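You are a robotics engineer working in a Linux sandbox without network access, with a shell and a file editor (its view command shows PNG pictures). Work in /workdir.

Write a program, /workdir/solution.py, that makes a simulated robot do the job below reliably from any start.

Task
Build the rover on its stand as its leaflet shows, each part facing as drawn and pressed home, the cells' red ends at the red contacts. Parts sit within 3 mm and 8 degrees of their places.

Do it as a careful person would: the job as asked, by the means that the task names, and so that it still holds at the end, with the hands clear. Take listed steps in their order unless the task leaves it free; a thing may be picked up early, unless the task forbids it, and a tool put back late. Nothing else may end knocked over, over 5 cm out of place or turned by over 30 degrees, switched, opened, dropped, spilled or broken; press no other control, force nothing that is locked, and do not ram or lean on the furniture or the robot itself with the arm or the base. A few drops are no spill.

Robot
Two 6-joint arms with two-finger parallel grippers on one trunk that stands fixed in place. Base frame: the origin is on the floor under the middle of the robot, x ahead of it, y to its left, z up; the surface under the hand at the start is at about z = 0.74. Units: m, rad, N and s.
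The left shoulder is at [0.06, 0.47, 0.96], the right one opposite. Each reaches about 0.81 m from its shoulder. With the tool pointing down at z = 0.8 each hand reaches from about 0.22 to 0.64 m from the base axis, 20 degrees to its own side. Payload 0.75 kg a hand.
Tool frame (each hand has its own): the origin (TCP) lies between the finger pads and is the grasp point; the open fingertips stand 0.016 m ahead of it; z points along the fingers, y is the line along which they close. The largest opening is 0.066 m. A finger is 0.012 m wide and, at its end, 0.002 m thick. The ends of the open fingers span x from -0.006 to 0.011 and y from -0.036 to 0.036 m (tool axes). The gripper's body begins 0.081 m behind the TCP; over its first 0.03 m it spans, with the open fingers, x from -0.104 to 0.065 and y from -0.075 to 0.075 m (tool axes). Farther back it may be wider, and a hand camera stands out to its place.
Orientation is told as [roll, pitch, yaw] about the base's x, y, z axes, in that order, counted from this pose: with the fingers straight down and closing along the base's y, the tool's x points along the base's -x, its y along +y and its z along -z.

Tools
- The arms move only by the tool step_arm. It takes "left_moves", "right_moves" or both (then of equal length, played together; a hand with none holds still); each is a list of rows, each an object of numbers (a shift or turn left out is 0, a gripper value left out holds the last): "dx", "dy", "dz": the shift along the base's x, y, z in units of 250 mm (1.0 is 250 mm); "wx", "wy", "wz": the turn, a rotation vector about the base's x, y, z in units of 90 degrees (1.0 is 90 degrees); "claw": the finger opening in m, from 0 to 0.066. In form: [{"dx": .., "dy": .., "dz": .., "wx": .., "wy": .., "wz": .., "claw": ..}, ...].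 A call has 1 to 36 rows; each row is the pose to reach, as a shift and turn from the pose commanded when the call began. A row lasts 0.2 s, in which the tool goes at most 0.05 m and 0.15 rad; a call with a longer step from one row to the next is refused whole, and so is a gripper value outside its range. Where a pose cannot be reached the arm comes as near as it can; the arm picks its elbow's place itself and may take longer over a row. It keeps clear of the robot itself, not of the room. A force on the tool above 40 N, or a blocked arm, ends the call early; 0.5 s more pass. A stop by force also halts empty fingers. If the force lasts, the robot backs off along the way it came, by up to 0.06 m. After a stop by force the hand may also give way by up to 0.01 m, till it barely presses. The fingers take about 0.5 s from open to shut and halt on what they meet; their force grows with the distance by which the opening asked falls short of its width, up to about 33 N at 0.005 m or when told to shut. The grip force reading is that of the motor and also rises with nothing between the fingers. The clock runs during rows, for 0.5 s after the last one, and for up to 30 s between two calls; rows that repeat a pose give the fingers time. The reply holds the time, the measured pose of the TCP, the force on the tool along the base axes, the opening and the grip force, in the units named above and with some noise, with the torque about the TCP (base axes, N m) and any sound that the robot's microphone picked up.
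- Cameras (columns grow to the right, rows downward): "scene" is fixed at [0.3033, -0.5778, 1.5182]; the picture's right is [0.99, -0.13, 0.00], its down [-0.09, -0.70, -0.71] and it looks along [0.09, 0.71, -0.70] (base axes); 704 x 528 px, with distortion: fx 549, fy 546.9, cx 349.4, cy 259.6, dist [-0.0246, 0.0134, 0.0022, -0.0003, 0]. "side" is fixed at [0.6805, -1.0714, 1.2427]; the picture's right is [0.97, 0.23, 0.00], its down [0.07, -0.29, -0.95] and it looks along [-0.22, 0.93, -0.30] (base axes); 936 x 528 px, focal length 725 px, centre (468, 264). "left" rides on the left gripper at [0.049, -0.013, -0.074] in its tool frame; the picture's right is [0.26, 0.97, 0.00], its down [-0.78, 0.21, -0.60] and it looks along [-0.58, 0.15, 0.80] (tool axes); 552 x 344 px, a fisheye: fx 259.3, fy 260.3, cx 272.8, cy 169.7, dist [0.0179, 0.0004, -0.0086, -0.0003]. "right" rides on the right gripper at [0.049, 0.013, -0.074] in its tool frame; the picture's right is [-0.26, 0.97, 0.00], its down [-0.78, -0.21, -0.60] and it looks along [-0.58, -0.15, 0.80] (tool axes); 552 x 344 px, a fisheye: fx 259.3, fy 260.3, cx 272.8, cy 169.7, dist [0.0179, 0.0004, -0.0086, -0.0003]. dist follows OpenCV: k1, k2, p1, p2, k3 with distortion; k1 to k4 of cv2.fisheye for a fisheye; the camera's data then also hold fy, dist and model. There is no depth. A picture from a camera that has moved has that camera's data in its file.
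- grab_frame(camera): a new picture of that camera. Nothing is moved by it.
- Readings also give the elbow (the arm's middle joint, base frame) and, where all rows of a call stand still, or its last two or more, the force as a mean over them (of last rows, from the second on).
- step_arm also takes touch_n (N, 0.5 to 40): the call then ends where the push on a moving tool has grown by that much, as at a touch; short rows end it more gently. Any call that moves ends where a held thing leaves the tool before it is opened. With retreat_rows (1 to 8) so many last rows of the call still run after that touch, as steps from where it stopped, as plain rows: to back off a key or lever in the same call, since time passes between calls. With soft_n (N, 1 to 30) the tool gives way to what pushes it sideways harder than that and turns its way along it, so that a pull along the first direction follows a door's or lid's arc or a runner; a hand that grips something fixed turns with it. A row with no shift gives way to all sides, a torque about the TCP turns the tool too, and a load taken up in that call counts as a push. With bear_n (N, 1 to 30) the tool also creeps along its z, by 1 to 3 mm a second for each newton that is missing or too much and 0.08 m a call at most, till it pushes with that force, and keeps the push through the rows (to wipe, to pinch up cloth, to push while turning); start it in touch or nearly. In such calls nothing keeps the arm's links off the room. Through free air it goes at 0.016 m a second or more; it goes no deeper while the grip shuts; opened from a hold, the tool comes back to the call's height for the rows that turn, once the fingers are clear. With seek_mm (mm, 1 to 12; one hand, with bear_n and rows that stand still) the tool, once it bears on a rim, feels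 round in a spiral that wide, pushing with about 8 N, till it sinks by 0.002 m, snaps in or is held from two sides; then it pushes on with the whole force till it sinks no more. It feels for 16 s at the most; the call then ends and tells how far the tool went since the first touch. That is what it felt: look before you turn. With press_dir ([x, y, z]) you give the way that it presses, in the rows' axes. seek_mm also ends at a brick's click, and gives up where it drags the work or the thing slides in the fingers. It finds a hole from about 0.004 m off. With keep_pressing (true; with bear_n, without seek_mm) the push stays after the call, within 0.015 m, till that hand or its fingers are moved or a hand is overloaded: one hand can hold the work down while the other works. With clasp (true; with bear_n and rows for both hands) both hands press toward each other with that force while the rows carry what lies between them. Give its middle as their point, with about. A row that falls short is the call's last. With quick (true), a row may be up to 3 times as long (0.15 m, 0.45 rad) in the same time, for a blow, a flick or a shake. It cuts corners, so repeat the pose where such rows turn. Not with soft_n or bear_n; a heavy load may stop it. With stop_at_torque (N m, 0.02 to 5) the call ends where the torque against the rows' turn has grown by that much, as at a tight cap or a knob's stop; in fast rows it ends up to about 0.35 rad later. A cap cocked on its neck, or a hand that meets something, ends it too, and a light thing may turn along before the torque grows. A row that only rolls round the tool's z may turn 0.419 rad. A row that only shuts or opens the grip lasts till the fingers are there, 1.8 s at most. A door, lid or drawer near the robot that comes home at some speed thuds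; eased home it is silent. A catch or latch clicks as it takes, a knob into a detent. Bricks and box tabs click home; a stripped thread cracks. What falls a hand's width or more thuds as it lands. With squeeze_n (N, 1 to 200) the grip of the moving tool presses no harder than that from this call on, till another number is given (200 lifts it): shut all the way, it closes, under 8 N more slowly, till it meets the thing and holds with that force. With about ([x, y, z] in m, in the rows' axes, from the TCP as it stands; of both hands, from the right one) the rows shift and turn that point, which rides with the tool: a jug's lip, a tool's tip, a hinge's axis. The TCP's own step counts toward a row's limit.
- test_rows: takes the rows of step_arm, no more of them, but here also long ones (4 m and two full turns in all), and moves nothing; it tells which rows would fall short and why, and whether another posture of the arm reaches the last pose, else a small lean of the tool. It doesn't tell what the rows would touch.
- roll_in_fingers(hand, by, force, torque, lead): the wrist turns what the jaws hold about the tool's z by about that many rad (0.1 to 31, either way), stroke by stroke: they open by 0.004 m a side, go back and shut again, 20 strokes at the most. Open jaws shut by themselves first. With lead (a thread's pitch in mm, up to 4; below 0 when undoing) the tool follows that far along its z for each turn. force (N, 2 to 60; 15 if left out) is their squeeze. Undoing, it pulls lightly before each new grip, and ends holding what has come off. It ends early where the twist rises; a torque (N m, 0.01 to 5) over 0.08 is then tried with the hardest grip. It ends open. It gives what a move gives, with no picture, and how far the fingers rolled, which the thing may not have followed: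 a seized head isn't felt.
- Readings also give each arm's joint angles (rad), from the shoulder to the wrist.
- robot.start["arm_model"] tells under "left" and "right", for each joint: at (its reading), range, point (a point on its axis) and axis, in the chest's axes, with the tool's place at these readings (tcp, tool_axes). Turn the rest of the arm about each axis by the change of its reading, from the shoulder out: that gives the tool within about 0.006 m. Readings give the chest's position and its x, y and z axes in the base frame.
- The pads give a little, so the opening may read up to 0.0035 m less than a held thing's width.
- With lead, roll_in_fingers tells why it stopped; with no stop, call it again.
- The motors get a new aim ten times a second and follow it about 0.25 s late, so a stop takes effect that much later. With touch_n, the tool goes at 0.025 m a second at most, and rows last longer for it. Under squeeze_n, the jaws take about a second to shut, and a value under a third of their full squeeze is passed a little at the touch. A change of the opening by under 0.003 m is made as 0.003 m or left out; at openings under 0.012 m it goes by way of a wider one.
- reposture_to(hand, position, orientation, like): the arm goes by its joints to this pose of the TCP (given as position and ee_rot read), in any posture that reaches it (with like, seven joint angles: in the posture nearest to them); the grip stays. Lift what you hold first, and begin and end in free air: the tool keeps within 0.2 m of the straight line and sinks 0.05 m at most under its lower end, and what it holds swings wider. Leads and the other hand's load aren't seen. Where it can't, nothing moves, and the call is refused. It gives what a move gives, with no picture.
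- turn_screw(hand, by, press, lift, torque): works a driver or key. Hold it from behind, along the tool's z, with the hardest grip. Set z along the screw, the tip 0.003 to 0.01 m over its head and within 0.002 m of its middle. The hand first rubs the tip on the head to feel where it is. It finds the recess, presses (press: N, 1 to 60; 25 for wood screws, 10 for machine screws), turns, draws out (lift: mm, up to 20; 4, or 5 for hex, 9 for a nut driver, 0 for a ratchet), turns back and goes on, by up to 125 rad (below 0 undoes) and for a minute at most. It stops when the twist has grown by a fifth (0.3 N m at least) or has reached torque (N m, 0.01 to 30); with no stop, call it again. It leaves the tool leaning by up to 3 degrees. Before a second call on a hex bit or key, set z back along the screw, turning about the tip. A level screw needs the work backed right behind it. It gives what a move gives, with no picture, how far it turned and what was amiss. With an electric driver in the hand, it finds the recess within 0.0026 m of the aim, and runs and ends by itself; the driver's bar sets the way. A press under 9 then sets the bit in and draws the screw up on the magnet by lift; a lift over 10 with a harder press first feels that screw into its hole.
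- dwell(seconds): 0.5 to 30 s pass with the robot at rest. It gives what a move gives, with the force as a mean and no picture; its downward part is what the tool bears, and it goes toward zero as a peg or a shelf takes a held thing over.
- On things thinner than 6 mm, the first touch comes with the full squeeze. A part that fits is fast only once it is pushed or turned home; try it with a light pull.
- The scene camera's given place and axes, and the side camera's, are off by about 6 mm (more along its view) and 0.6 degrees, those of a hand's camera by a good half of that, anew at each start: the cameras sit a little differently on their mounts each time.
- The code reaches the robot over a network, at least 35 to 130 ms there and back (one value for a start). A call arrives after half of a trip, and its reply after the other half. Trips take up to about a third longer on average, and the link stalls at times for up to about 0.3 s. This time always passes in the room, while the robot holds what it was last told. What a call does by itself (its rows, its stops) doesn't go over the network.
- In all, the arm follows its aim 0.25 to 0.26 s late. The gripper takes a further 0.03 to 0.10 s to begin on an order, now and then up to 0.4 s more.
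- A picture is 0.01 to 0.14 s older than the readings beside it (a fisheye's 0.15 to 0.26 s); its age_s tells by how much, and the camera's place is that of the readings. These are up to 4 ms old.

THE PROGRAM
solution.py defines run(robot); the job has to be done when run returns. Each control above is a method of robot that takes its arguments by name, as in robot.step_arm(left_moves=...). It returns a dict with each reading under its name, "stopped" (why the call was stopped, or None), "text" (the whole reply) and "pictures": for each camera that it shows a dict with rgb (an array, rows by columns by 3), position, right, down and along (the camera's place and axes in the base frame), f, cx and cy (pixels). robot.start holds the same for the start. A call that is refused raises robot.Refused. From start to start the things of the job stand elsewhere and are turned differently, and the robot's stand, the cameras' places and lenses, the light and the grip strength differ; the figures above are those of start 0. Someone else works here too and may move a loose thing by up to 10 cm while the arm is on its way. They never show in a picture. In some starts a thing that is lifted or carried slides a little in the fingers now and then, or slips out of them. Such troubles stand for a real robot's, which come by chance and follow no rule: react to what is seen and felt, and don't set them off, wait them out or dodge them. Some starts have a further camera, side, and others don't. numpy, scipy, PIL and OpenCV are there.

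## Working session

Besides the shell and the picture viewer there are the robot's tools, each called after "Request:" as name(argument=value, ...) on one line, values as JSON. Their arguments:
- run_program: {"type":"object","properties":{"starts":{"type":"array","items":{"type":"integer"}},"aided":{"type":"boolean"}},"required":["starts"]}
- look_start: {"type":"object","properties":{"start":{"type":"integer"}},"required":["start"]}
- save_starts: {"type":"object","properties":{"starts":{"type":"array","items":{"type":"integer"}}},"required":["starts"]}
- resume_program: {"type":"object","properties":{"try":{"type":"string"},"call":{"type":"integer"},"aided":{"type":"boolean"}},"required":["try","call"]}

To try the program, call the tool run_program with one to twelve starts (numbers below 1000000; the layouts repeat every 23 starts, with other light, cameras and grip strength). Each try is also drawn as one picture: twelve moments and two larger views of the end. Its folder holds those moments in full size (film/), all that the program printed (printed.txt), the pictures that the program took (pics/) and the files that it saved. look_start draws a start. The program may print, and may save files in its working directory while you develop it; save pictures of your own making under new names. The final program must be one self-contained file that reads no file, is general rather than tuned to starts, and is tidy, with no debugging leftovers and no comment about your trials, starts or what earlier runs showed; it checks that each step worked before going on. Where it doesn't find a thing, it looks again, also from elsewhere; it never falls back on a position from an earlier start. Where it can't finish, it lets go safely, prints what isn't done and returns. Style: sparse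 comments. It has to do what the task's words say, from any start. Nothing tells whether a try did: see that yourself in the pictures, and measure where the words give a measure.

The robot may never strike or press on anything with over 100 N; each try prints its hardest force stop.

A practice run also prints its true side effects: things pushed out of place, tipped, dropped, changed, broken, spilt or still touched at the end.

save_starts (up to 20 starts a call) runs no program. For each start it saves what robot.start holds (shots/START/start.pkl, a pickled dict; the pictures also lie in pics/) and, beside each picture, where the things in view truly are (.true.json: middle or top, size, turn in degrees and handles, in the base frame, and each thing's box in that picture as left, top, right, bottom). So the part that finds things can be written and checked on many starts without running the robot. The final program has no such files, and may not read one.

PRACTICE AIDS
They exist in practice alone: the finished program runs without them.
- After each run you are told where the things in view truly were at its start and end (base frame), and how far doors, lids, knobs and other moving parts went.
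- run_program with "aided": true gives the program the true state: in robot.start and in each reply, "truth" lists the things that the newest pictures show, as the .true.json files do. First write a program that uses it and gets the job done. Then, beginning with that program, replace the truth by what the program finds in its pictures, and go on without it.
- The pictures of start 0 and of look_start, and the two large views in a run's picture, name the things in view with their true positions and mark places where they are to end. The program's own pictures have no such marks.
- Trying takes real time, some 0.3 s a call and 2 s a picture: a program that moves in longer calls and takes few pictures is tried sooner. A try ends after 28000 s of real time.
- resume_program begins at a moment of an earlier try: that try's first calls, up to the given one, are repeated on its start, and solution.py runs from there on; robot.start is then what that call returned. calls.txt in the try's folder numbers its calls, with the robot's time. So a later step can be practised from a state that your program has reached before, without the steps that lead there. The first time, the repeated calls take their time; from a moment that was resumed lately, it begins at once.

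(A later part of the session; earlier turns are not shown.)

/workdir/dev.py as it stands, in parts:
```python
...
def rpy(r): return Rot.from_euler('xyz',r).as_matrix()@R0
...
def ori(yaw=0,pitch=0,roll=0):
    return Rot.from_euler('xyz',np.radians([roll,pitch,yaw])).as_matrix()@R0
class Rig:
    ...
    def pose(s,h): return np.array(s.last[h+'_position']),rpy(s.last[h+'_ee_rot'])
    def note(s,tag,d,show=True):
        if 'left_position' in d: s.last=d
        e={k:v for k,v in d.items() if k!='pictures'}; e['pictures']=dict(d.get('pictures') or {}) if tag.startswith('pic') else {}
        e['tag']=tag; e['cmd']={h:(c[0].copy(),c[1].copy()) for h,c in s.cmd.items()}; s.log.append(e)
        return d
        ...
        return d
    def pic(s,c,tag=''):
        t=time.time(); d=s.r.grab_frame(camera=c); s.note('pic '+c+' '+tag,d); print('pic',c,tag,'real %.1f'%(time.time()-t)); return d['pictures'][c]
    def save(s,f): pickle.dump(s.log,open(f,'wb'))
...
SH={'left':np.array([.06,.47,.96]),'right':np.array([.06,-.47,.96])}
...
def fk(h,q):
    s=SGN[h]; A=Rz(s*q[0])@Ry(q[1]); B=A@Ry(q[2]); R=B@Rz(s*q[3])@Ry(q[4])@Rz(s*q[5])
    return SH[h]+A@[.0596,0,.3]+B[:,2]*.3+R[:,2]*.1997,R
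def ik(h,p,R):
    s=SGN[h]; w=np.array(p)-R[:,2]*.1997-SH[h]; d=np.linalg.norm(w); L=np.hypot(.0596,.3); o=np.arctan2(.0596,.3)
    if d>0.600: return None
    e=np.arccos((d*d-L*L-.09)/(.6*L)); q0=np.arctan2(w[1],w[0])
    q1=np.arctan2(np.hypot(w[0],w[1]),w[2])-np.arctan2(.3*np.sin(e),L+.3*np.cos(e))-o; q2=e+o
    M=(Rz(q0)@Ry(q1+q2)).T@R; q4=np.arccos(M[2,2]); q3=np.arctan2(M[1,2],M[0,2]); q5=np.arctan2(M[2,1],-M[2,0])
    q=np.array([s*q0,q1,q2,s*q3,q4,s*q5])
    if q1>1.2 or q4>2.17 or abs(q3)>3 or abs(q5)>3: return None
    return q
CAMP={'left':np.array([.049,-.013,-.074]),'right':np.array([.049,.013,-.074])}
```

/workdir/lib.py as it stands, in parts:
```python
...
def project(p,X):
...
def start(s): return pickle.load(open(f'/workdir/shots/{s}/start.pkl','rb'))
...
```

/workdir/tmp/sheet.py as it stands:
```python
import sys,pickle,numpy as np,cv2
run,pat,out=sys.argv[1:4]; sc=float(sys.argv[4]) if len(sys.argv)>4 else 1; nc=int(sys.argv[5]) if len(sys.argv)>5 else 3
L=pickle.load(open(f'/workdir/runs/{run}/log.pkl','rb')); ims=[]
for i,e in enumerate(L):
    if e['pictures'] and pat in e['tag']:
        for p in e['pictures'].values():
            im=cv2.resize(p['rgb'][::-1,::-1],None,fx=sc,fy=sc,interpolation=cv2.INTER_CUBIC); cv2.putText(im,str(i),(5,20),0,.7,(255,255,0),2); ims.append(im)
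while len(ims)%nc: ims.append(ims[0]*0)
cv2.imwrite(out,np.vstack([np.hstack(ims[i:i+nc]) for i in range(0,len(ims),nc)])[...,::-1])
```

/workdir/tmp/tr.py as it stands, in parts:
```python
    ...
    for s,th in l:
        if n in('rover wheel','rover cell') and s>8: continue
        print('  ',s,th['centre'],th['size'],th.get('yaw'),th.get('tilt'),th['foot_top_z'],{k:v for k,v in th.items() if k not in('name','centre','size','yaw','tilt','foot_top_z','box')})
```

View /workdir/tmp/a.png

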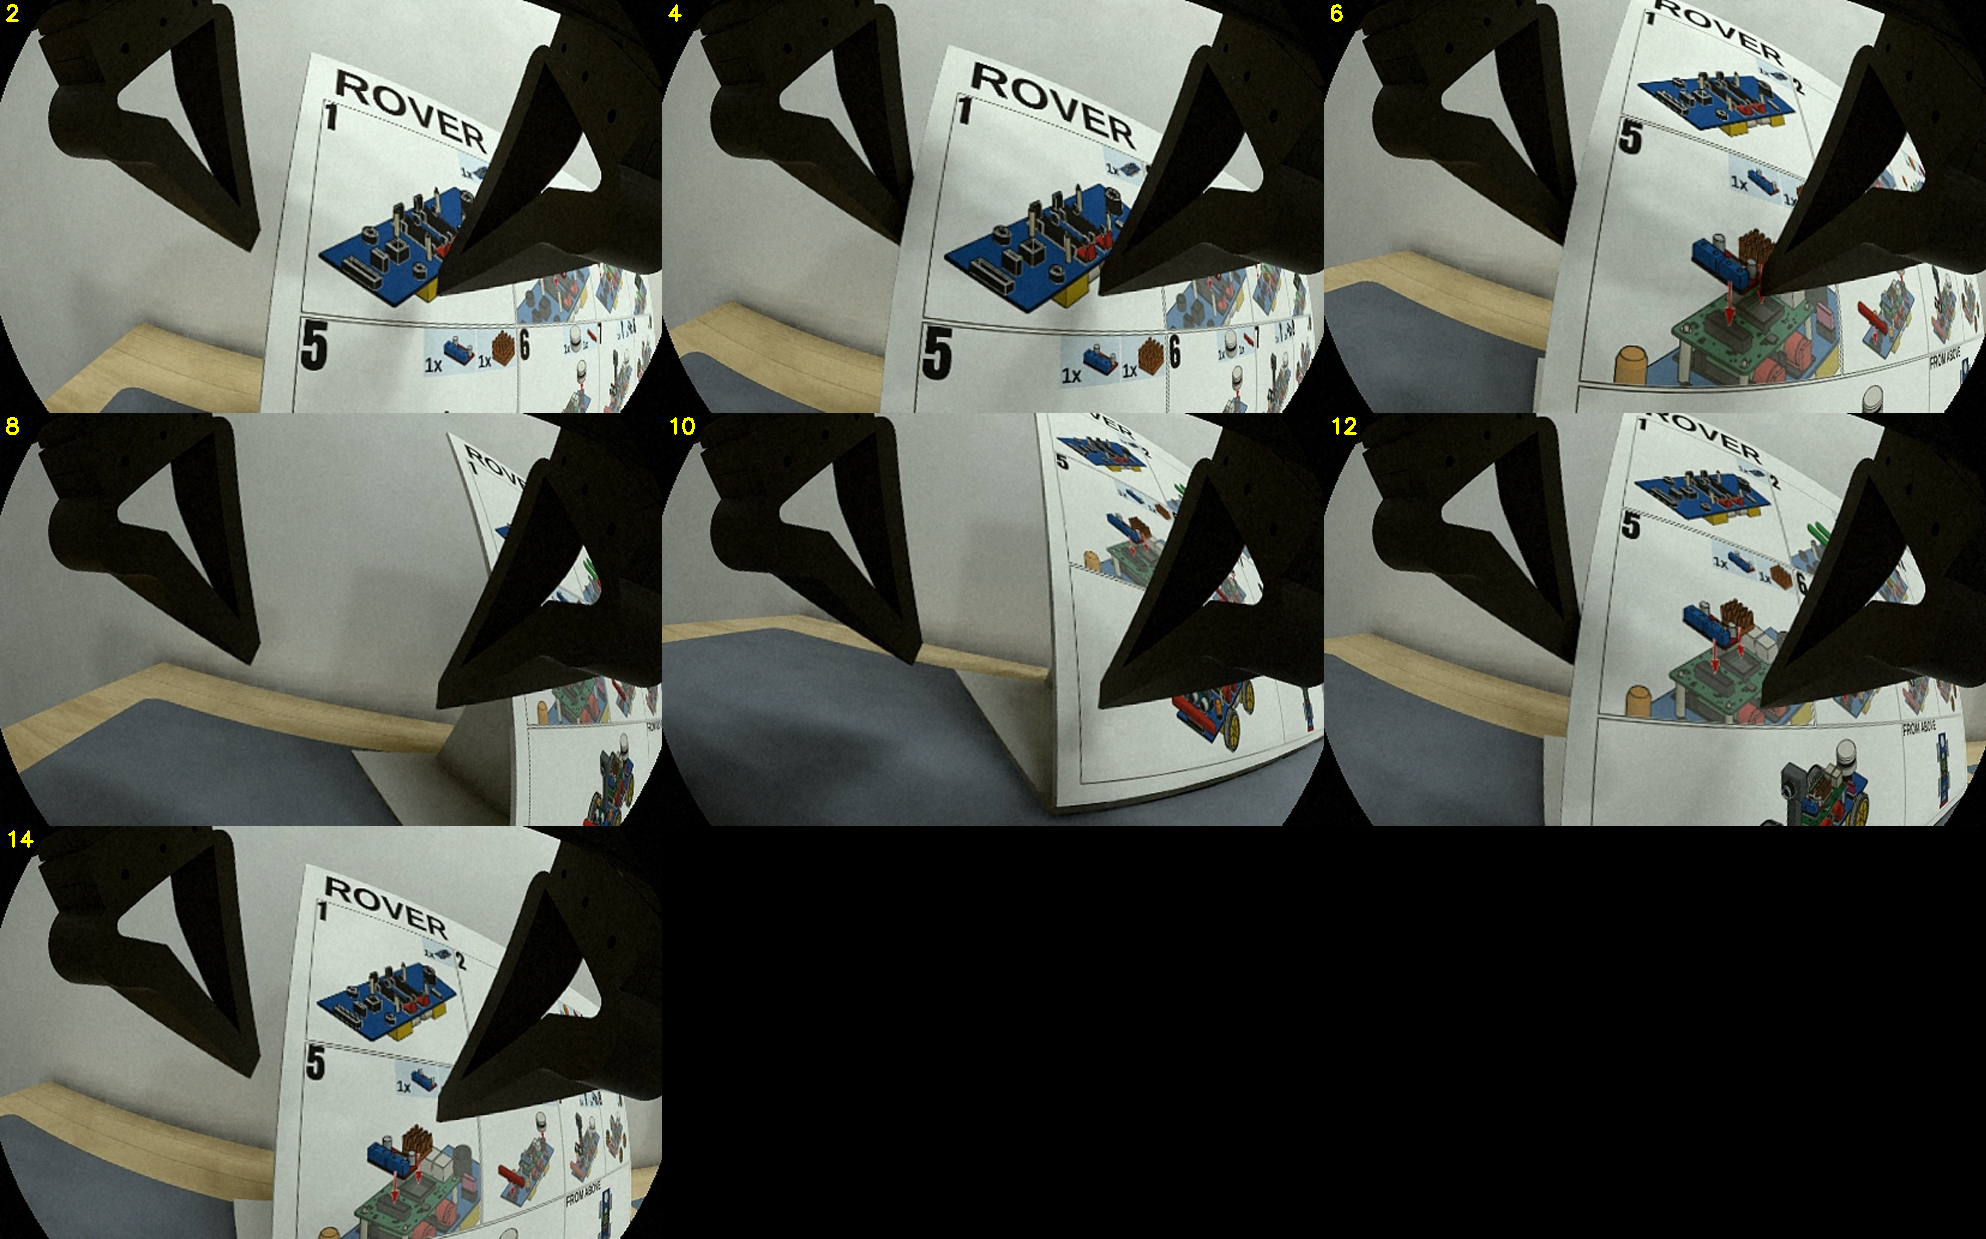

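View /workdir/tmp/b.png

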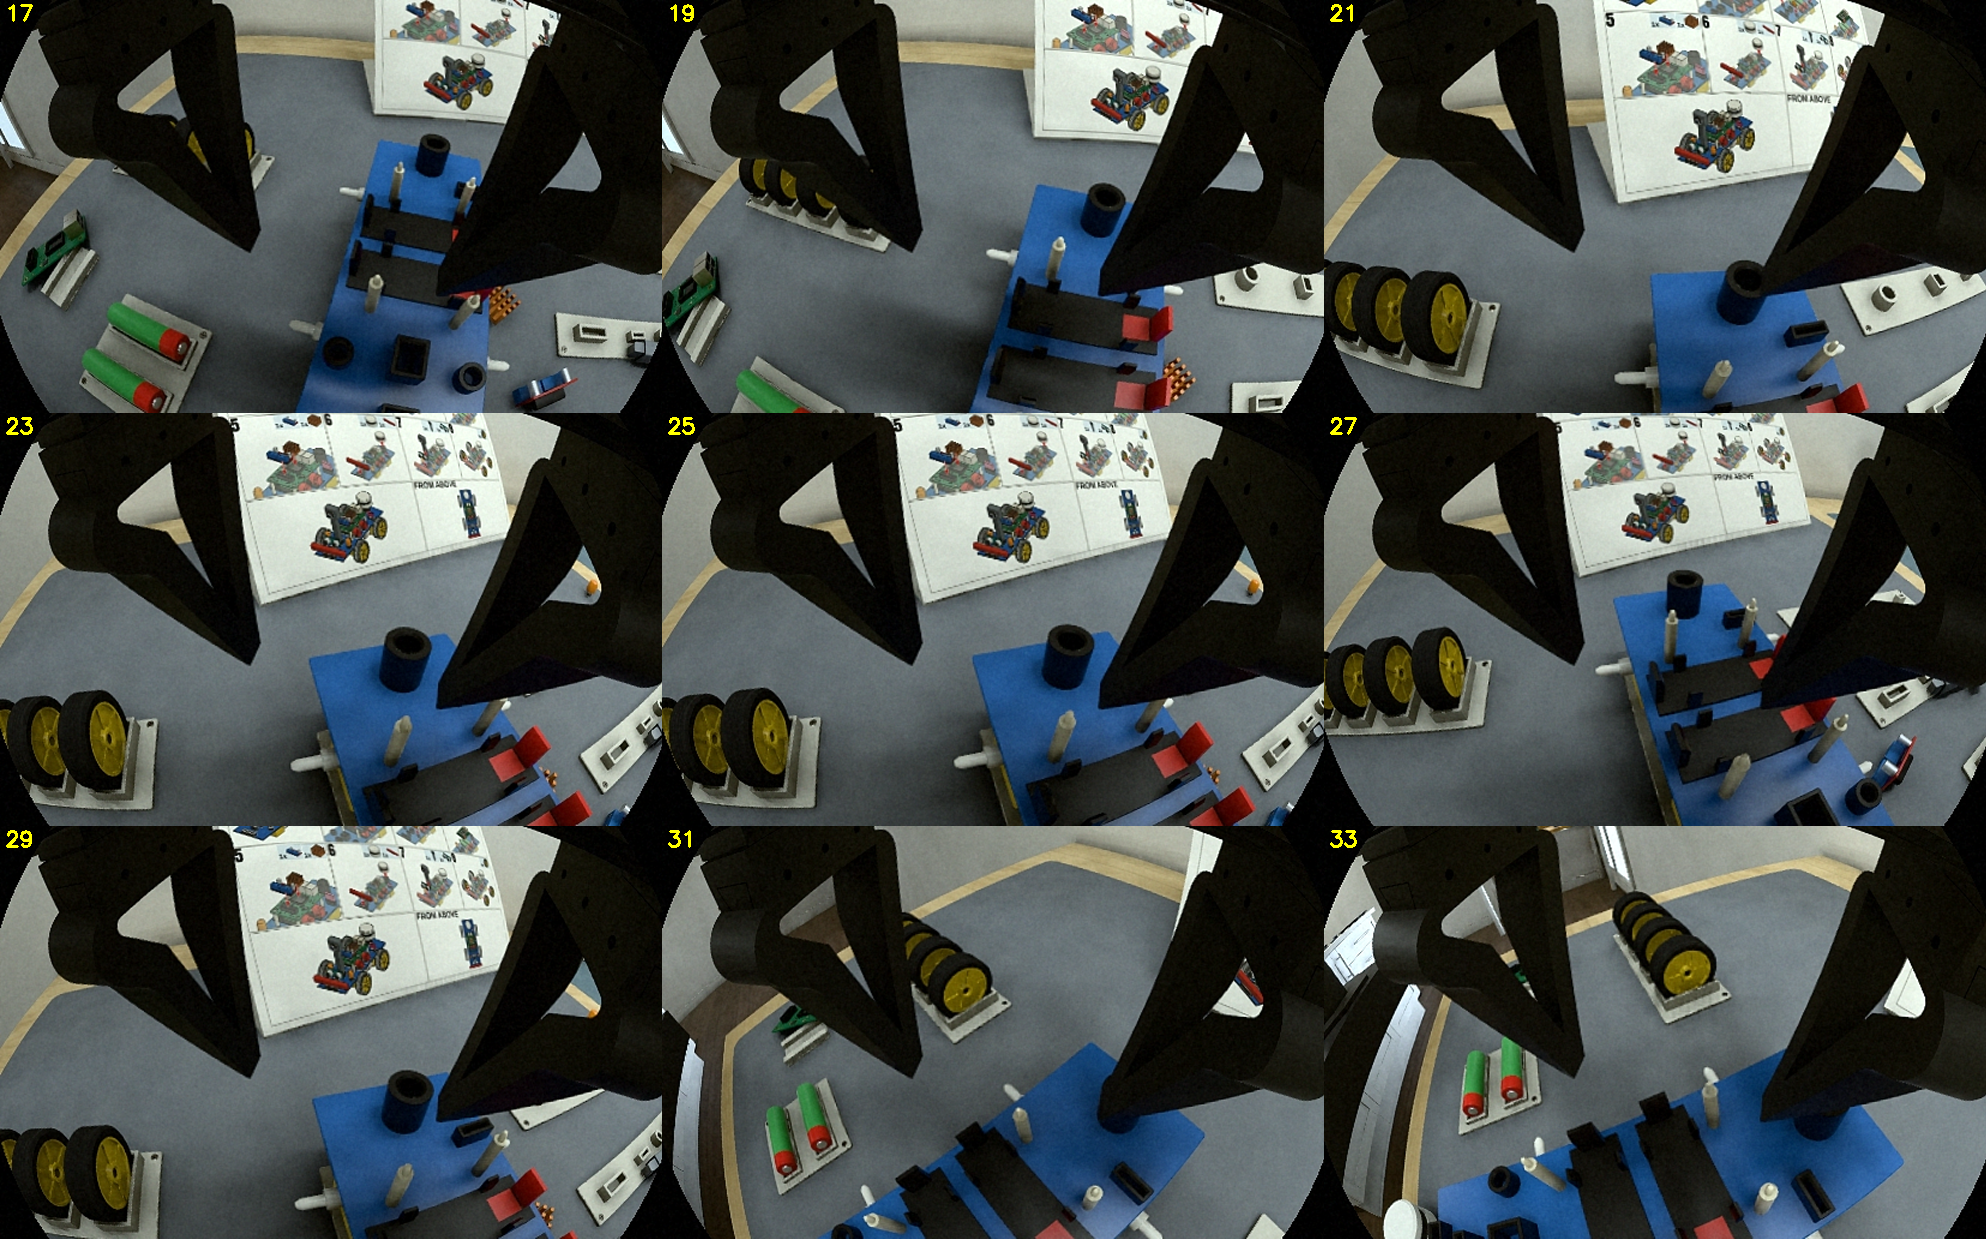

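```bash
cd /workdir; python3 -c "
import pickle
from dev import *
L=pickle.load(open('runs/005_start0/log.pkl','rb'))
for i,e in enumerate(L):
    if 'move left' in e['tag']:
        c=e['cmd']['left']; 
        print(i,np.round(ik('left',*c),2) if ik('left',*c) is not None else None,e['left_joint angles'],[l for l in e['text'].split('\n') if 'reach' in l or 'row' in l], np.round(np.linalg.norm(np.array(e['left_position'])-rpy(e['left_ee_rot'])[:,2]*.1997-SH['left']),4),np.round(np.linalg.norm(c[0]-c[1][:,2]*.1997-SH['left']),4))
"
```

```text
1 [ 0.08  0.82  0.96  0.33  0.46 -0.4 ] [0.079, 0.822, 0.0, 0.984, 0.358, 0.459, -0.431] [] 0.5596 0.5624
3 [ 0.26  1.    0.61  0.01  0.6  -0.01] [0.257, 0.998, 0.0, 0.644, 0.019, 0.586, -0.024] [] 0.5907 0.5929
5 [ 0.29  0.93  1.   -0.09  0.28  0.1 ] [0.288, 0.929, 0.0, 1.011, -0.073, 0.274, 0.093] [] 0.5563 0.5576
7 [ 0.11  0.77  1.31  0.74  0.18 -0.83] [0.105, 0.796, 0.0, 1.332, 0.817, 0.176, -0.902] [] 0.511 0.5138
9 [ 0.24  0.86  1.41  2.84  0.07 -2.86] [0.23, 0.859, 0.0, 1.428, 2.751, 0.077, -2.786] [] 0.4945 0.4968
11 [ 0.45  1.15  0.57 -0.3   0.53  0.37] [0.443, 1.134, 0.0, 0.62, 2.833, -0.501, -2.759] [] 0.5923 0.5956
13 [ 0.42  1.05  0.5  -0.2   0.68  0.26] [0.417, 1.075, 0.0, 0.546, 2.939, -0.651, -2.889] [] 0.5967 0.5987
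15 [ 0.51  0.34  1.47 -0.    1.33  0.51] [0.527, 0.401, 0.0, 1.417, 3.061, -1.255, -2.62] ['left hand out of reach, approached as far as the arm can: row 8 (row 8: joint 4 at its end (1 is at the shoulder); short by 0.029 m and 0.105 rad)'] 0.4958 0.4863
16 [ 0.72  0.47  1.59 -0.    1.08  0.72] [0.733, 0.501, 0.0, 1.527, 3.037, -1.044, -2.384] [] 0.4767 0.4643
18 [ 0.64  0.61  1.34 -0.    1.19  0.64] [0.651, 0.644, 0.0, 1.29, 3.046, -1.14, -2.473] [] 0.5177 0.5098
20 [ 0.59  0.67  1.24 -0.05  1.06  0.26] [0.588, 0.695, 0.0, 1.223, 3.039, -0.969, -2.873] [] 0.5274 0.5245
22 [ 0.63  0.54  1.49  0.09  0.96 -0.46] [0.595, 0.679, 0.0, 1.295, 3.061, -0.911, -3.06] ['left hand out of reach, approached as far as the arm can: row 2 (row 2: joint 4, 6 at its end (1 is at the shoulder); short by 0.006 m and 0.052 rad)'] 0.5163 0.4839
24 [ 0.4   0.48  1.72  0.66  0.84 -1.59] [0.595, 0.672, 0.0, 1.311, 3.06, -0.897, -3.06] ['left hand out of reach, approached as far as the arm can: row 1 (row 1: joint 4, 6 at its end (1 is at the shoulder); short by 0.007 m and 0.105 rad)'] 0.5139 0.4392
26 [ 0.46  0.34  1.96  0.73  0.73 -1.64] [0.674, 0.515, 0.0, 1.585, 3.021, -0.785, -2.958] [] 0.4653 0.3854
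28 [ 0.35  0.64  1.43  0.6   0.97 -1.54] [0.59, 0.667, 0.0, 1.281, 3.058, -0.908, -3.058] ['left hand out of reach, approached as far as the arm can: row 2 (row 2: joint 4, 6 at its end (1 is at the shoulder); short by 0.009 m and 0.017 rad)'] 0.5189 0.4945
30 [ 0.64  0.61  1.34 -0.    1.19  1.69] [0.642, 1.045, 0.0, 0.529, 3.06, -1.733, -1.862] ['left hand out of reach, approached as far as the arm can: row 11 (row 11: joint 4 at its end (1 is at the shoulder); short by 0.002 m and 0.07 rad)'] 0.5973 0.5098
32 [ 0.69  0.51  1.51 -0.    1.11  2.61] [0.656, 1.023, 0.0, 0.623, 3.06, -1.703, -1.576] ['left hand out of reach, approached as far as the arm can: row 3 (row 3: joint 4 at its end (1 is at the shoulder); short by 0.003 m and 0.07 rad)'] 0.592 0.4791
34 [ 0.24 -0.18  1.97 -0.    1.35  0.24] [0.466, 0.232, 0.0, 1.621, 2.962, -1.244, -3.056] ['left hand out of reach, approached as far as the arm can: row 12 (row 12: joint 6 at its end (1 is at the shoulder); short by 0.013 m and 0.087 rad)'] 0.4583 0.3827
```

```bash
cd /workdir; cat > tmp/top.py <<'E'
import sys; sys.path.insert(0,'/workdir')
from lib import *
def top(p,z=0.74,res=0.0025,x0=0.2,x1=0.95,y0=-0.65,y1=0.65):
    xs=np.arange(x1,x0,-res); ys=np.arange(y1,y0,-res); X,Y=np.meshgrid(xs,ys,indexing='ij')
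    uv=project(p,np.c_[X.ravel(),Y.ravel(),np.full(X.size,z)]).astype(np.float32).reshape(*X.shape,2)
    return cv2.remap(p['rgb'],uv[...,0],uv[...,1],cv2.INTER_CUBIC)
if __name__=='__main__':
    ims=[]
    for s in range(24):
        d=start(s); im=top(d['pictures']['scene'],res=0.0027); 
        t=json.load(open(f'/workdir/shots/{s}/pics/000_scene.true.json'))['things']
        c=[x['centre'] for x in t if x['name']=='rover cell']
        cv2.putText(im,f"{s} {c[0][:2] if c else ''} {'side' if 'side' in d['pictures'] else ''}",(5,15),0,.5,(255,255,0),1); ims.append(im)
    cv2.imwrite('/workdir/tmp/a.png',np.vstack([np.hstack(ims[i:i+4]) for i in range(0,24,4)])[...,::-1])
E
python3 tmp/top.py
```

```text
(no output)
```

View /workdir/tmp/a.png

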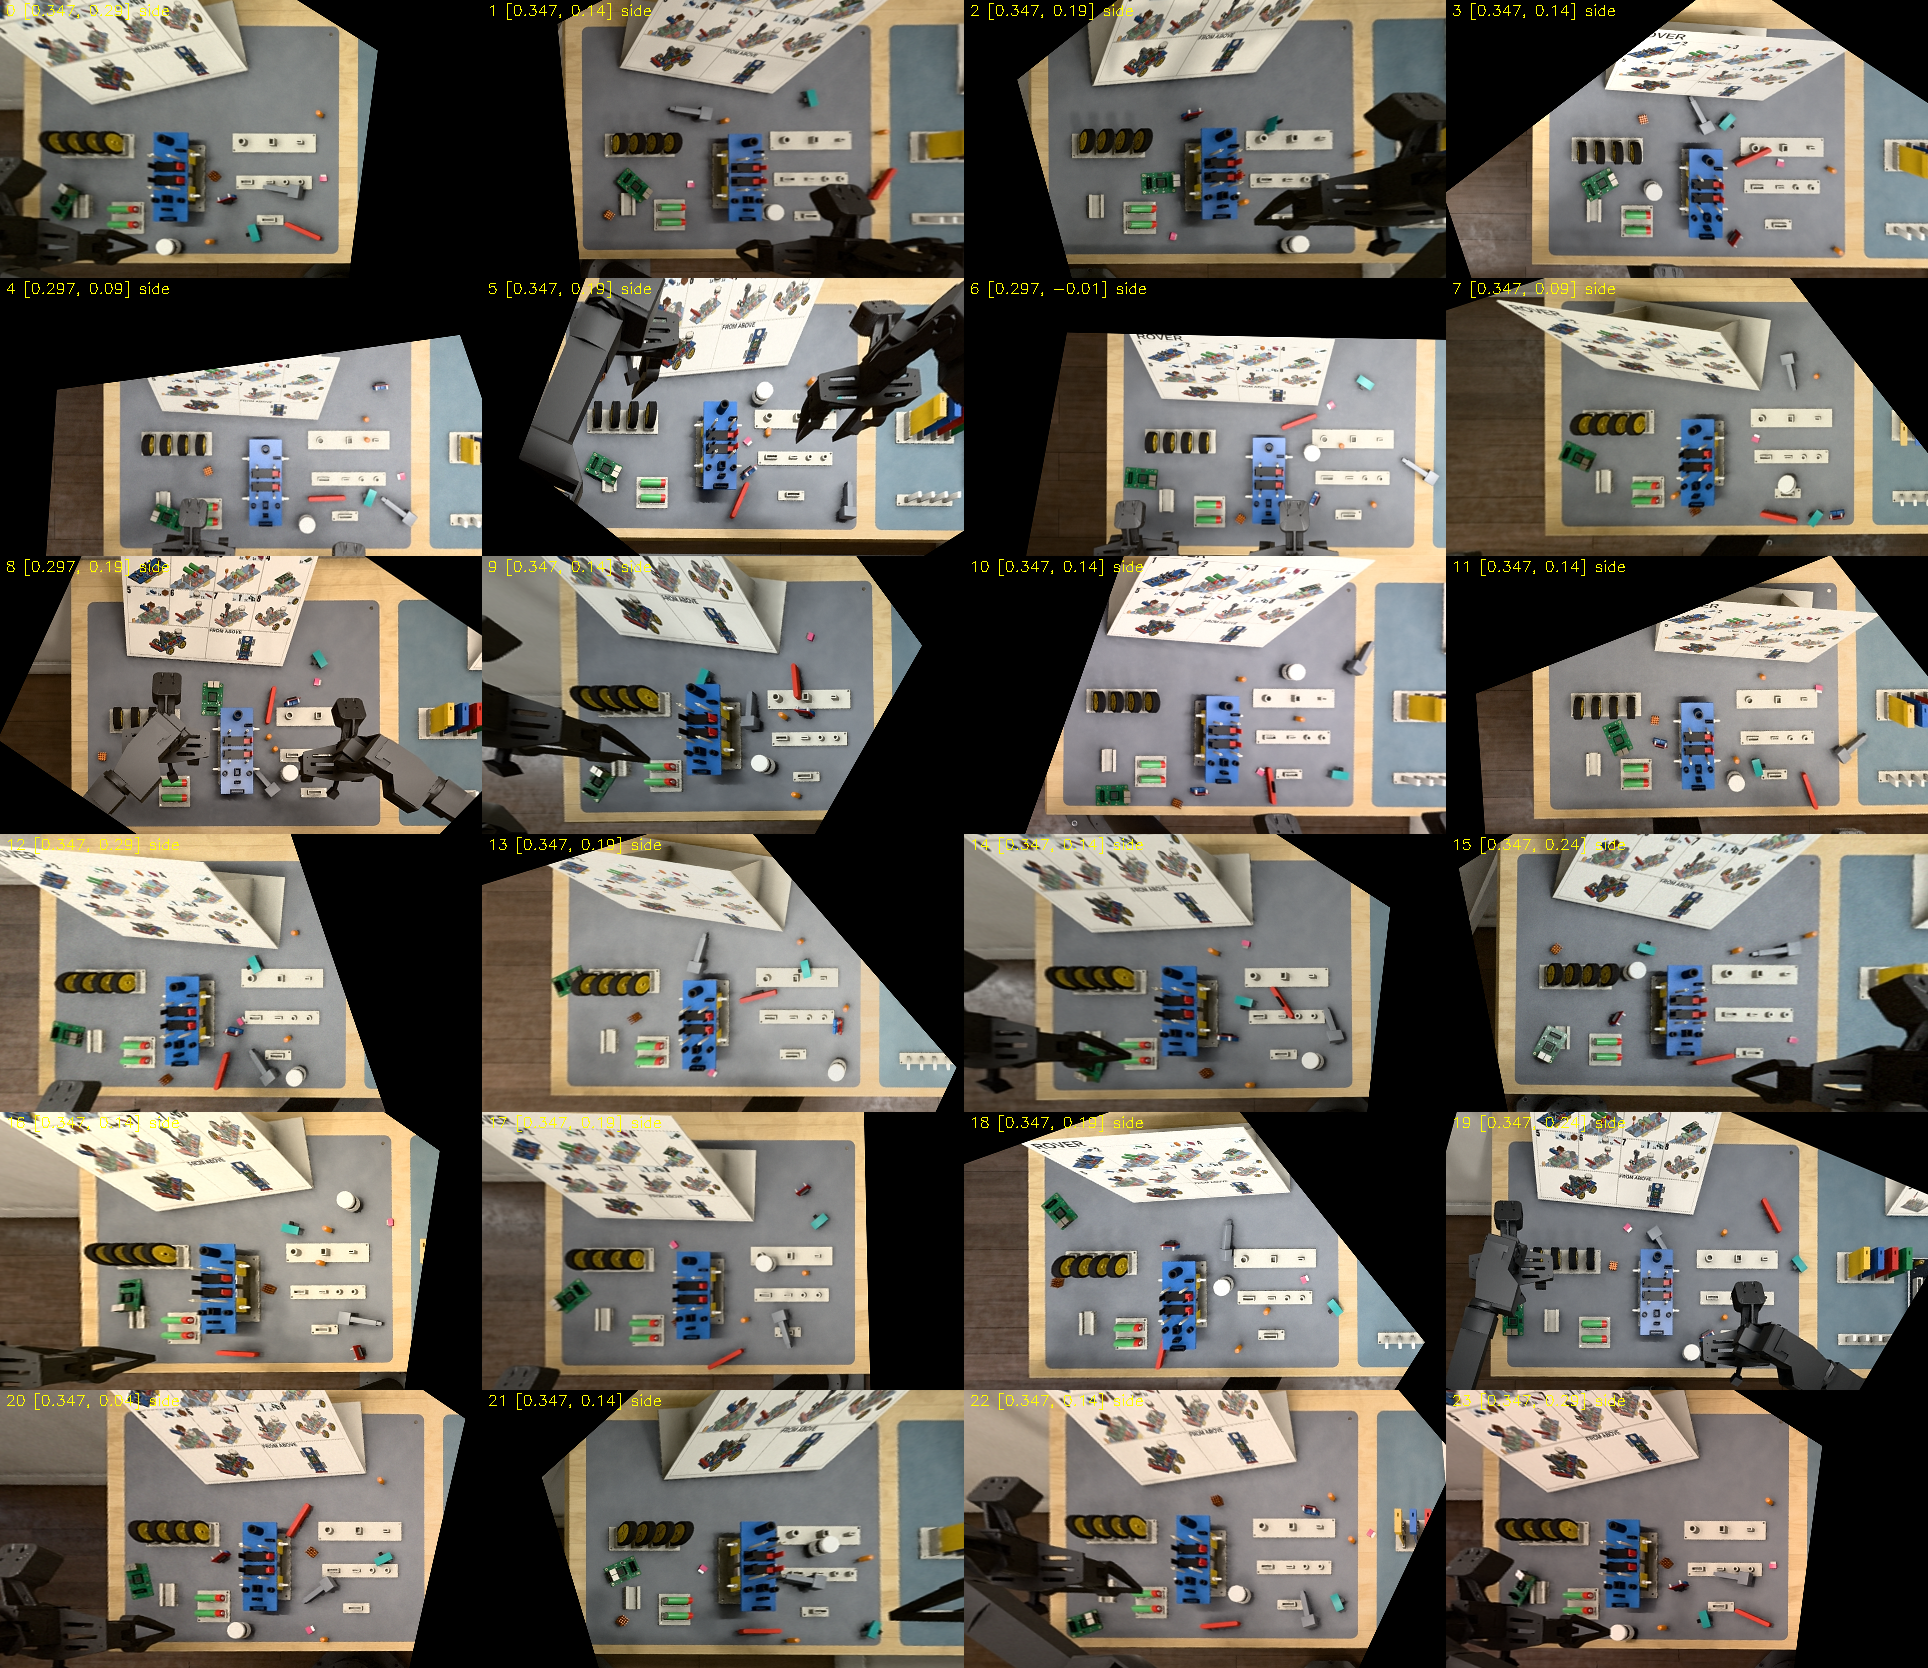

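```bash
cd /workdir; python3 - <<'E'
s=open('dev.py').read()
s=s.replace("    def pic(s,c","""    def go(s,h,p,R,claw=None,hold=1,**kw):
        qa=ik(h,*s.cmd[h],True); qb=ik(h,p,R)
        if qb is None: print('unreachable',p); return None
        return s.goq(h,qa,qb,claw,hold,**kw)
    def goq(s,h,qa,qb,claw=None,hold=1,**kw):
        n=1
        while True:
            P=[fk(h,qa+(qb-qa)*i/n) for i in range(n+1)]
            if all(np.linalg.norm(b[0]-a[0])<.04 and Rot.from_matrix(b[1]@a[1].T).magnitude()<.13 for a,b in zip(P,P[1:])) and np.abs(qb-qa).max()/n<0.2: break
            n+=1
        P=P[1:]+[P[-1]]*hold
        while P:
            C,P=P[:18],P[18:]; p0,Ra=s.cmd[h]; rows=[]
            for p,R in C:
                d=(p-p0)/.25; a=Rot.from_matrix(R@Ra.T).as_rotvec()/(np.pi/2)
                row=dict(dx=d[0],dy=d[1],dz=d[2],wx=a[0],wy=a[1],wz=a[2])
                if claw is not None: row['claw']=claw
                rows.append({k:float(x) for k,x in row.items()})
            d=s.r.step_arm(**{h+'_moves':rows},**kw); s.cmd[h]=C[-1]; s.note('move '+h,d)
            x=[l for l in d['text'].split('\\n') if 'reach' in l]
            if x or d['stopped']: print('!!',x,d['stopped']); s.cmd[h]=s.pose(h); break
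        return d
    def q(s,h): return np.delete(s.last[h+'_joint angles'],2)
    def pic(s,c""")
s=s.replace("; print('pic',c,tag,'real %.1f'%(time.time()-t))","")
s=s.replace("def ik(h,p,R):","def ik(h,p,R,force=False):").replace("if d>0.600: return None","if d>0.600 and not force: return None").replace("np.arccos((d*d-L*L-.09)/(.6*L))","np.arccos(min(1,(d*d-L*L-.09)/(.6*L)))").replace("    if q1>1.2 or q4>2.17 or abs(q3)>3 or abs(q5)>3: return None","    if not force and (q1>1.2 or q4>2.17 or q4<.15 or abs(q3)>2.2 or abs(q5)>3): return None")
s+='''
def aim(h,X,dist,yaw,pitch,roll=0):
    R=ori(yaw,pitch,roll); v=np.array([-.12,0.03 if h=='left' else -.03,1.]); v=R@v/np.linalg.norm(v)
    return np.array(X)-v*dist-R@CAMP[h],R
'''
open('dev.py','w').write(s)
E
cat > body.py <<'E'
def run(robot):
    g=Rig(robot)
    g.go('right',[0.3,-0.4,1.0],ori())
    c00=np.array([0.591,0.2045,0.74]); c10=np.array([0.567,-0.2275,0.74]); c01=c00+[0.15,-0.008,0.26]
    def look(h,X,tag):
        for dist in np.arange(0.125,0.25,0.01):
            for yaw in [-5,-15,-25,-35]:
              for pt in [-60,-50,-40]:
                p,R=aim(h,X,dist,yaw if h=='left' else -yaw,pt)
                if ik(h,p,R) is not None and ik(h,p,R)[4]>0.25:
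                    print(tag,dist,yaw,pt); g.go(h,p+[0,0,0.005],R); g.pic(h,tag); return
    for u,v in [(0.38,0.75),(0.13,0.47),(0.38,0.47),(0.28,0.2)]:
        look('left',c00+(c10-c00)*u+(c01-c00)*v,f'leaf {u} {v}')
    g.go('left',[0.3,0.4,1.0],ori())
    for u,v in [(0.62,0.75),(0.87,0.75),(0.87,0.47),(0.62,0.47),(0.75,0.2)]:
        look('right',c00+(c10-c00)*u+(c01-c00)*v,f'leaf {u} {v}')
    g.go('right',[0.4,-0.2,0.95],ori())
    g.save('log.pkl')
E
cat dev.py body.py > solution.py
```

```text
(no output)
```

Request:
run_program(starts=[4])

```text
start 4: the program ran to its end; ended at 28 s after 21 calls; force stops 0; side effects: none; picture: runs/006_start4/film.png
truly, at the start (base frame, m): rover wheel middle [0.505, 0.239, 0.771], turned 0.0 degrees; rover wheel middle [0.505, 0.193, 0.771], turned 0.0 degrees; rover wheel middle [0.505, 0.147, 0.771], turned 0.0 degrees; rover wheel middle [0.505, 0.101, 0.771], turned 0.0 degrees; rover cell middle [0.297, 0.09, 0.753], turned -90.0 degrees; rover cell middle [0.337, 0.09, 0.753], turned -90.0 degrees; rover computer middle [0.305, 0.189, 0.756], turned -23.0 degrees; rover heat sink middle [0.432, 0.084, 0.748], turned 22.0 degrees; motor board middle [0.662, -0.378, 0.752], turned -84.0 degrees; rover fuse middle [0.417, -0.437, 0.743], turned 12.0 degrees; rover lamp middle [0.518, -0.341, 0.756], turned 157.0 degrees; rover lamp middle [0.572, -0.339, 0.752], turned -24.0 degrees; laser scanner middle [0.296, -0.18, 0.758], turned 123.0 degrees; camera mast middle [0.33, -0.424, 0.749], turned -36.0 degrees; range sensor middle [0.364, -0.345, 0.747], turned -23.0 degrees; rover bumper middle [0.361, -0.234, 0.75], turned -88.0 degrees
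truly, at the end (base frame, m): rover wheel middle [0.505, 0.239, 0.771], turned 0.0 degrees; rover wheel middle [0.505, 0.193, 0.771], turned 0.0 degrees; rover wheel middle [0.505, 0.147, 0.771], turned 0.0 degrees; rover wheel middle [0.505, 0.101, 0.771], turned 0.0 degrees; rover cell middle [0.297, 0.09, 0.753], turned -90.0 degrees; rover cell middle [0.337, 0.09, 0.753], turned -90.0 degrees; rover computer middle [0.305, 0.189, 0.756], turned -23.0 degrees; rover heat sink middle [0.432, 0.084, 0.748], turned 22.0 degrees; motor board middle [0.662, -0.378, 0.752], turned -84.0 degrees; rover fuse middle [0.417, -0.437, 0.743], turned 12.0 degrees; rover lamp middle [0.518, -0.341, 0.756], turned 157.0 degrees; rover lamp middle [0.572, -0.339, 0.752], turned -24.0 degrees; laser scanner middle [0.296, -0.18, 0.758], turned 123.0 degrees; camera mast middle [0.33, -0.424, 0.749], turned -36.0 degrees; range sensor middle [0.364, -0.345, 0.747], turned -23.0 degrees; rover bumper middle [0.361, -0.234, 0.75], turned -88.0 degrees
leaf 0.38 0.75 0.125 -15 -60
leaf 0.13 0.47 0.125 -5 -60
leaf 0.38 0.47 0.125 -5 -60
leaf 0.28 0.2 0.125 -5 -60
leaf 0.62 0.75 0.125 -5 -60
leaf 0.87 0.75 0.125 -5 -60
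leaf 0.87 0.47 0.125 -5 -60
leaf 0.62 0.47 0.125 -5 -60
leaf 0.75 0.2 0.125 -5 -60
```

```bash
cd /workdir; r=$(ls runs|tail -1); python3 tmp/sheet.py $r leaf tmp/a.png 1.2 3
```

```text
(no output)
```

View /workdir/tmp/a.png

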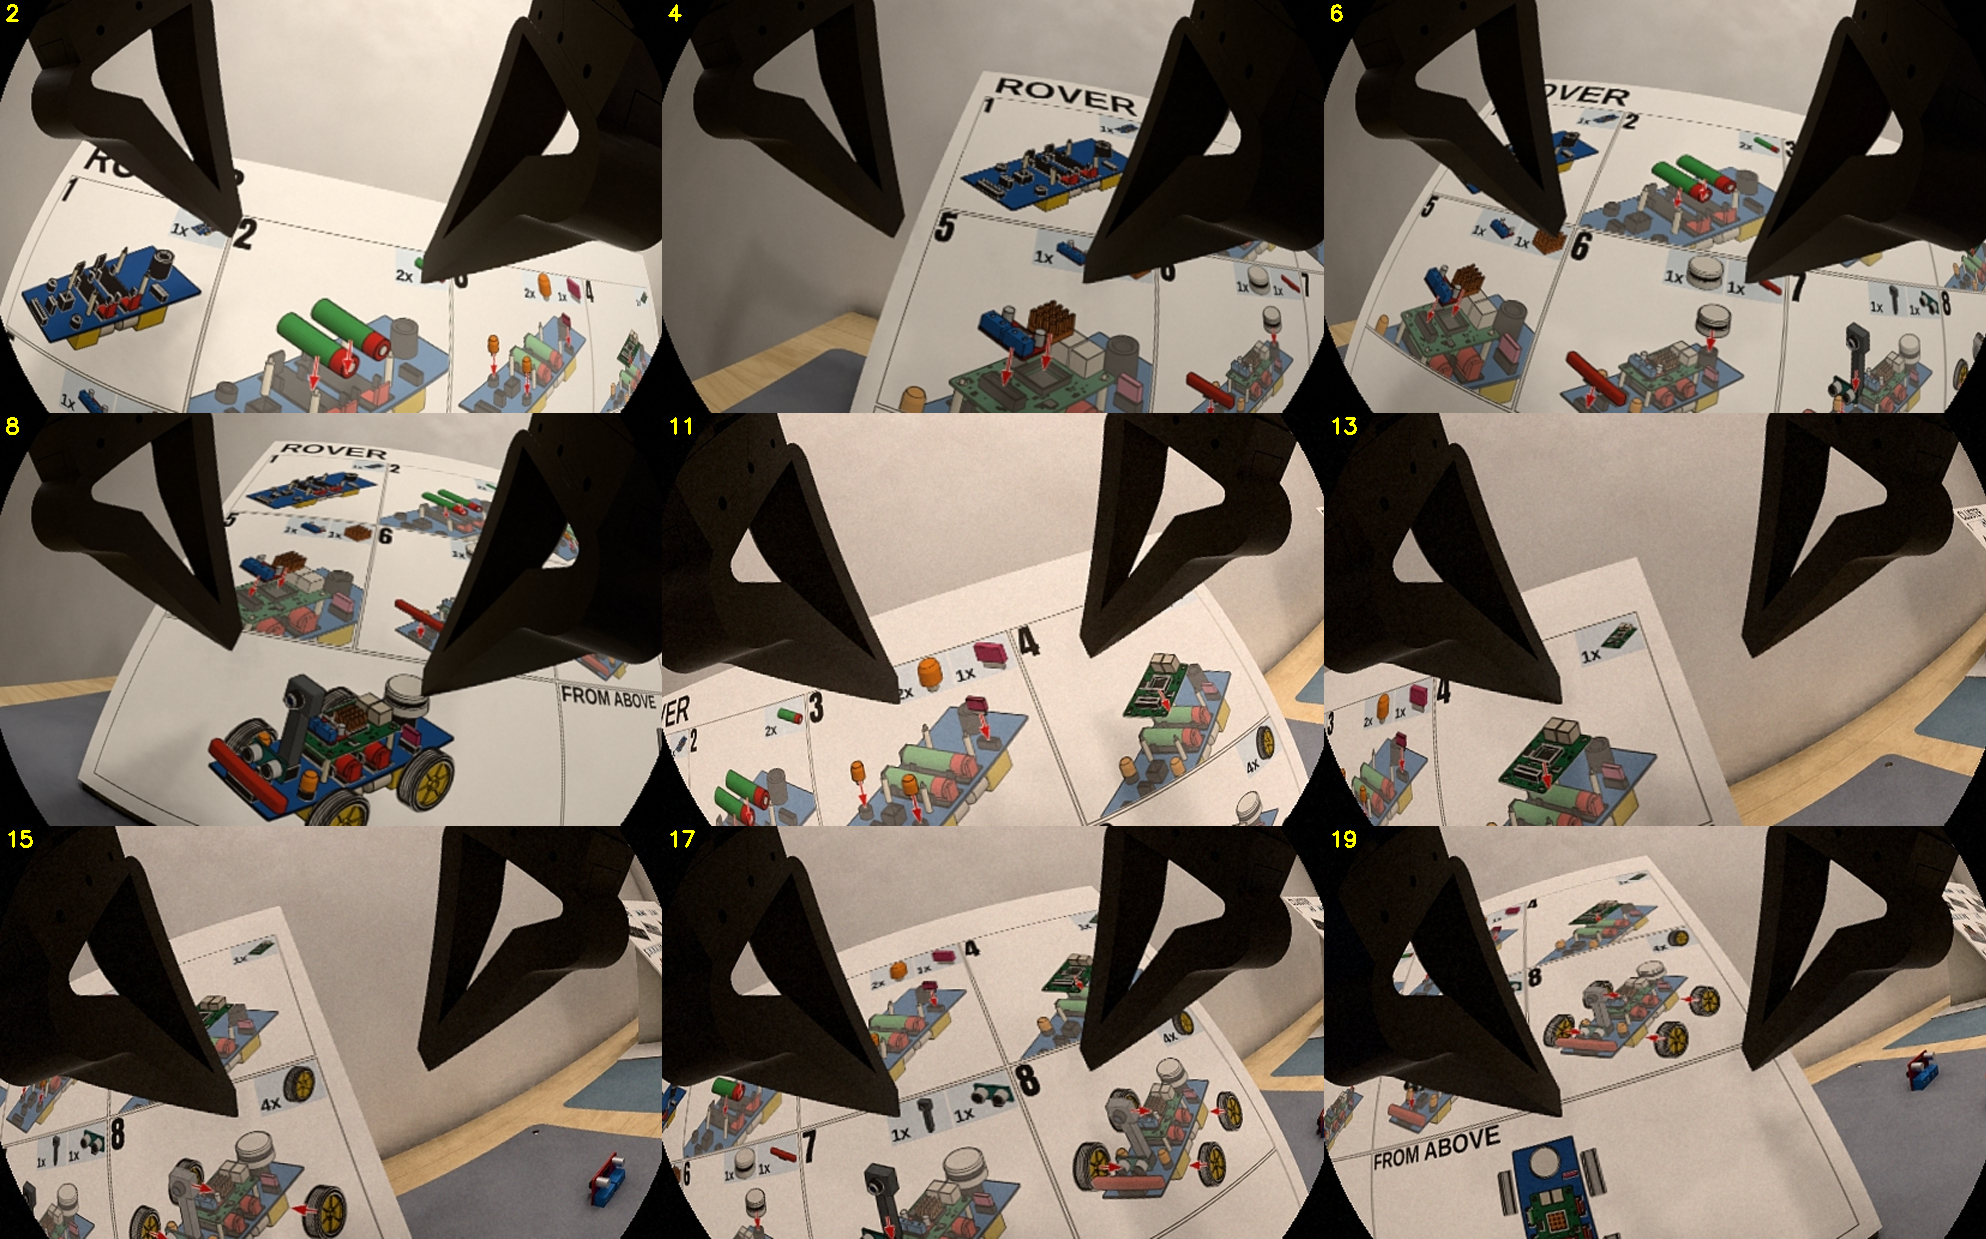

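```bash
cd /workdir; cat > body.py <<'E'
def run(robot):
    g=Rig(robot); rng=np.random.default_rng(0)
    PARK={'left':[0.3,0.42,1.0],'right':[0.3,-0.45,1.0]}
    g.go('right',PARK['right'],ori())
    c00=np.array([0.591,0.2045,0.74]); c10=np.array([0.567,-0.2275,0.74]); c01=c00+[0.15,-0.008,0.26]
    def look(h,X,tag):
        for dist in np.arange(0.115,0.25,0.01):
            for yaw in [-5,-15,-25,-35]:
              for pt in [-50,-40,-30]:
                p,R=aim(h,X,dist,yaw if h=='left' else -yaw,pt)
                if ik(h,p,R) is not None and ik(h,p,R)[4]>0.25:
                    g.go(h,p+[0,0,0.005],R); g.pic(h,tag); return
    for u,v in [(0.13,0.38),(0.28,0.13)]:
        look('left',c00+(c10-c00)*u+(c01-c00)*v,f'leaf {u} {v}')
    g.go('left',PARK['left'],ori())
    for u,v in [(0.87,0.65),(0.87,0.37),(0.62,0.37),(0.75,0.1)]:
        look('right',c00+(c10-c00)*u+(c01-c00)*v,f'leaf {u} {v}')
    g.go('right',[0.4,-0.2,0.95],ori())
    C=np.array([0.415,-0.05,0.785])
    def view(h,X,dist,yaw,pt,roll,tag,zmin=0.84):
        R=ori(yaw,pt,roll); v=R@np.array([-.4,0.1 if h=='left' else -.1,.91]); p=np.array(X)-v*dist-R@CAMP[h]
        if p[2]<zmin: p=p-v*(zmin-p[2])/-v[2]
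        q=ik(h,p,R)
        if q is None or q[4]<.3 or p[0]>0.56 or (p+R@[-.11,0,-.08])[2]<0.85 or (p+R@[-.11,0,-.08])[0]>0.62 or (p+R@[.07,0,-.07])[2]<0.84: return False
        qa=ik(h,*g.cmd[h],True)
        for i in range(1,10):
            pp,RR=fk(h,qa+(q-qa)*i/10)
            if pp[2]<zmin-0.01 or (pp+RR@[-.11,0,-.08])[2]<0.84 or (pp+RR@[-.11,0,-.08])[0]>0.63: return False
        g.go(h,p,R,hold=2); g.pic(h,tag); return True
    for h in ['right','left']:
        n=0
        while n<24:
            s=1 if h=='right' else -1
            X=C+[rng.uniform(-.09,.09),0,0]
            n+=view(h,X,rng.uniform(.11,.17),s*rng.uniform(-60,170),rng.uniform(-45,25),rng.uniform(-25,25),'chassis '+h)
        g.go(h,g.cmd[h][0]+[0,0,.06],g.cmd[h][1])
        g.go(h,PARK[h],ori())
    g.pic('scene'); g.pic('side')
    g.save('log.pkl')
E
cat dev.py body.py > solution.py
```

```text
(no output)
```

Request:
run_program(starts=[4])

```text
start 4: the program ran to its end; ended at 237 s after 138 calls; force stops 1, the hardest at 58 N; side effects: none; picture: runs/007_start4/film.png
truly, at the start (base frame, m): rover wheel middle [0.505, 0.239, 0.771], turned 0.0 degrees; rover wheel middle [0.505, 0.193, 0.771], turned 0.0 degrees; rover wheel middle [0.505, 0.147, 0.771], turned 0.0 degrees; rover wheel middle [0.505, 0.101, 0.771], turned 0.0 degrees; rover cell middle [0.297, 0.09, 0.753], turned -90.0 degrees; rover cell middle [0.337, 0.09, 0.753], turned -90.0 degrees; rover computer middle [0.305, 0.189, 0.756], turned -23.0 degrees; rover heat sink middle [0.432, 0.084, 0.748], turned 22.0 degrees; motor board middle [0.662, -0.378, 0.752], turned -84.0 degrees; rover fuse middle [0.417, -0.437, 0.743], turned 12.0 degrees; rover lamp middle [0.518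, -0.341, 0.756], turned 157.0 degrees; rover lamp middle [0.572, -0.339, 0.752], turned -24.0 degrees; laser scanner middle [0.296, -0.18, 0.758], turned 123.0 degrees; camera mast middle [0.33, -0.424, 0.749], turned -36.0 degrees; range sensor middle [0.364, -0.345, 0.747], turned -23.0 degrees; rover bumper middle [0.361, -0.234, 0.75], turned -88.0 degrees
truly, at the end (base frame, m): rover wheel middle [0.505, 0.239, 0.771], turned 0.0 degrees; rover wheel middle [0.505, 0.193, 0.771], turned 0.0 degrees; rover wheel middle [0.505, 0.147, 0.771], turned 0.0 degrees; rover wheel middle [0.505, 0.101, 0.771], turned 0.0 degrees; rover cell middle [0.297, 0.09, 0.753], turned -90.0 degrees; rover cell middle [0.337, 0.09, 0.753], turned -90.0 degrees; rover computer middle [0.305, 0.189, 0.756], turned -23.0 degrees; rover heat sink middle [0.432, 0.084, 0.748], turned 22.0 degrees; motor board middle [0.662, -0.378, 0.752], turned -84.0 degrees; rover fuse middle [0.417, -0.437, 0.743], turned 12.0 degrees; rover lamp middle [0.518, -0.341, 0.756], turned 157.0 degrees; rover lamp middle [0.572, -0.339, 0.752], turned -24.0 degrees; laser scanner middle [0.296, -0.18, 0.758], turned 123.0 degrees; camera mast middle [0.33, -0.424, 0.749], turned -36.0 degrees; range sensor middle [0.364, -0.345, 0.747], turned -23.0 degrees; rover bumper middle [0.361, -0.234, 0.75], turned -88.0 degrees
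!! [] stopped in row 3 (right hand): the force on the tool passed its limit at 58 N (the readings are from after the stop); the commanded pose is now the measured one
unreachable [ 0.45049688 -0.05475532  0.91497593]
```

```bash
cd /workdir; r=$(ls runs|tail -1); python3 tmp/sheet.py $r leaf tmp/a.png 1.7 2;  python3 tmp/sheet.py $r "chassis right" tmp/b.png 0.85 4
```

```text
(no output)
```

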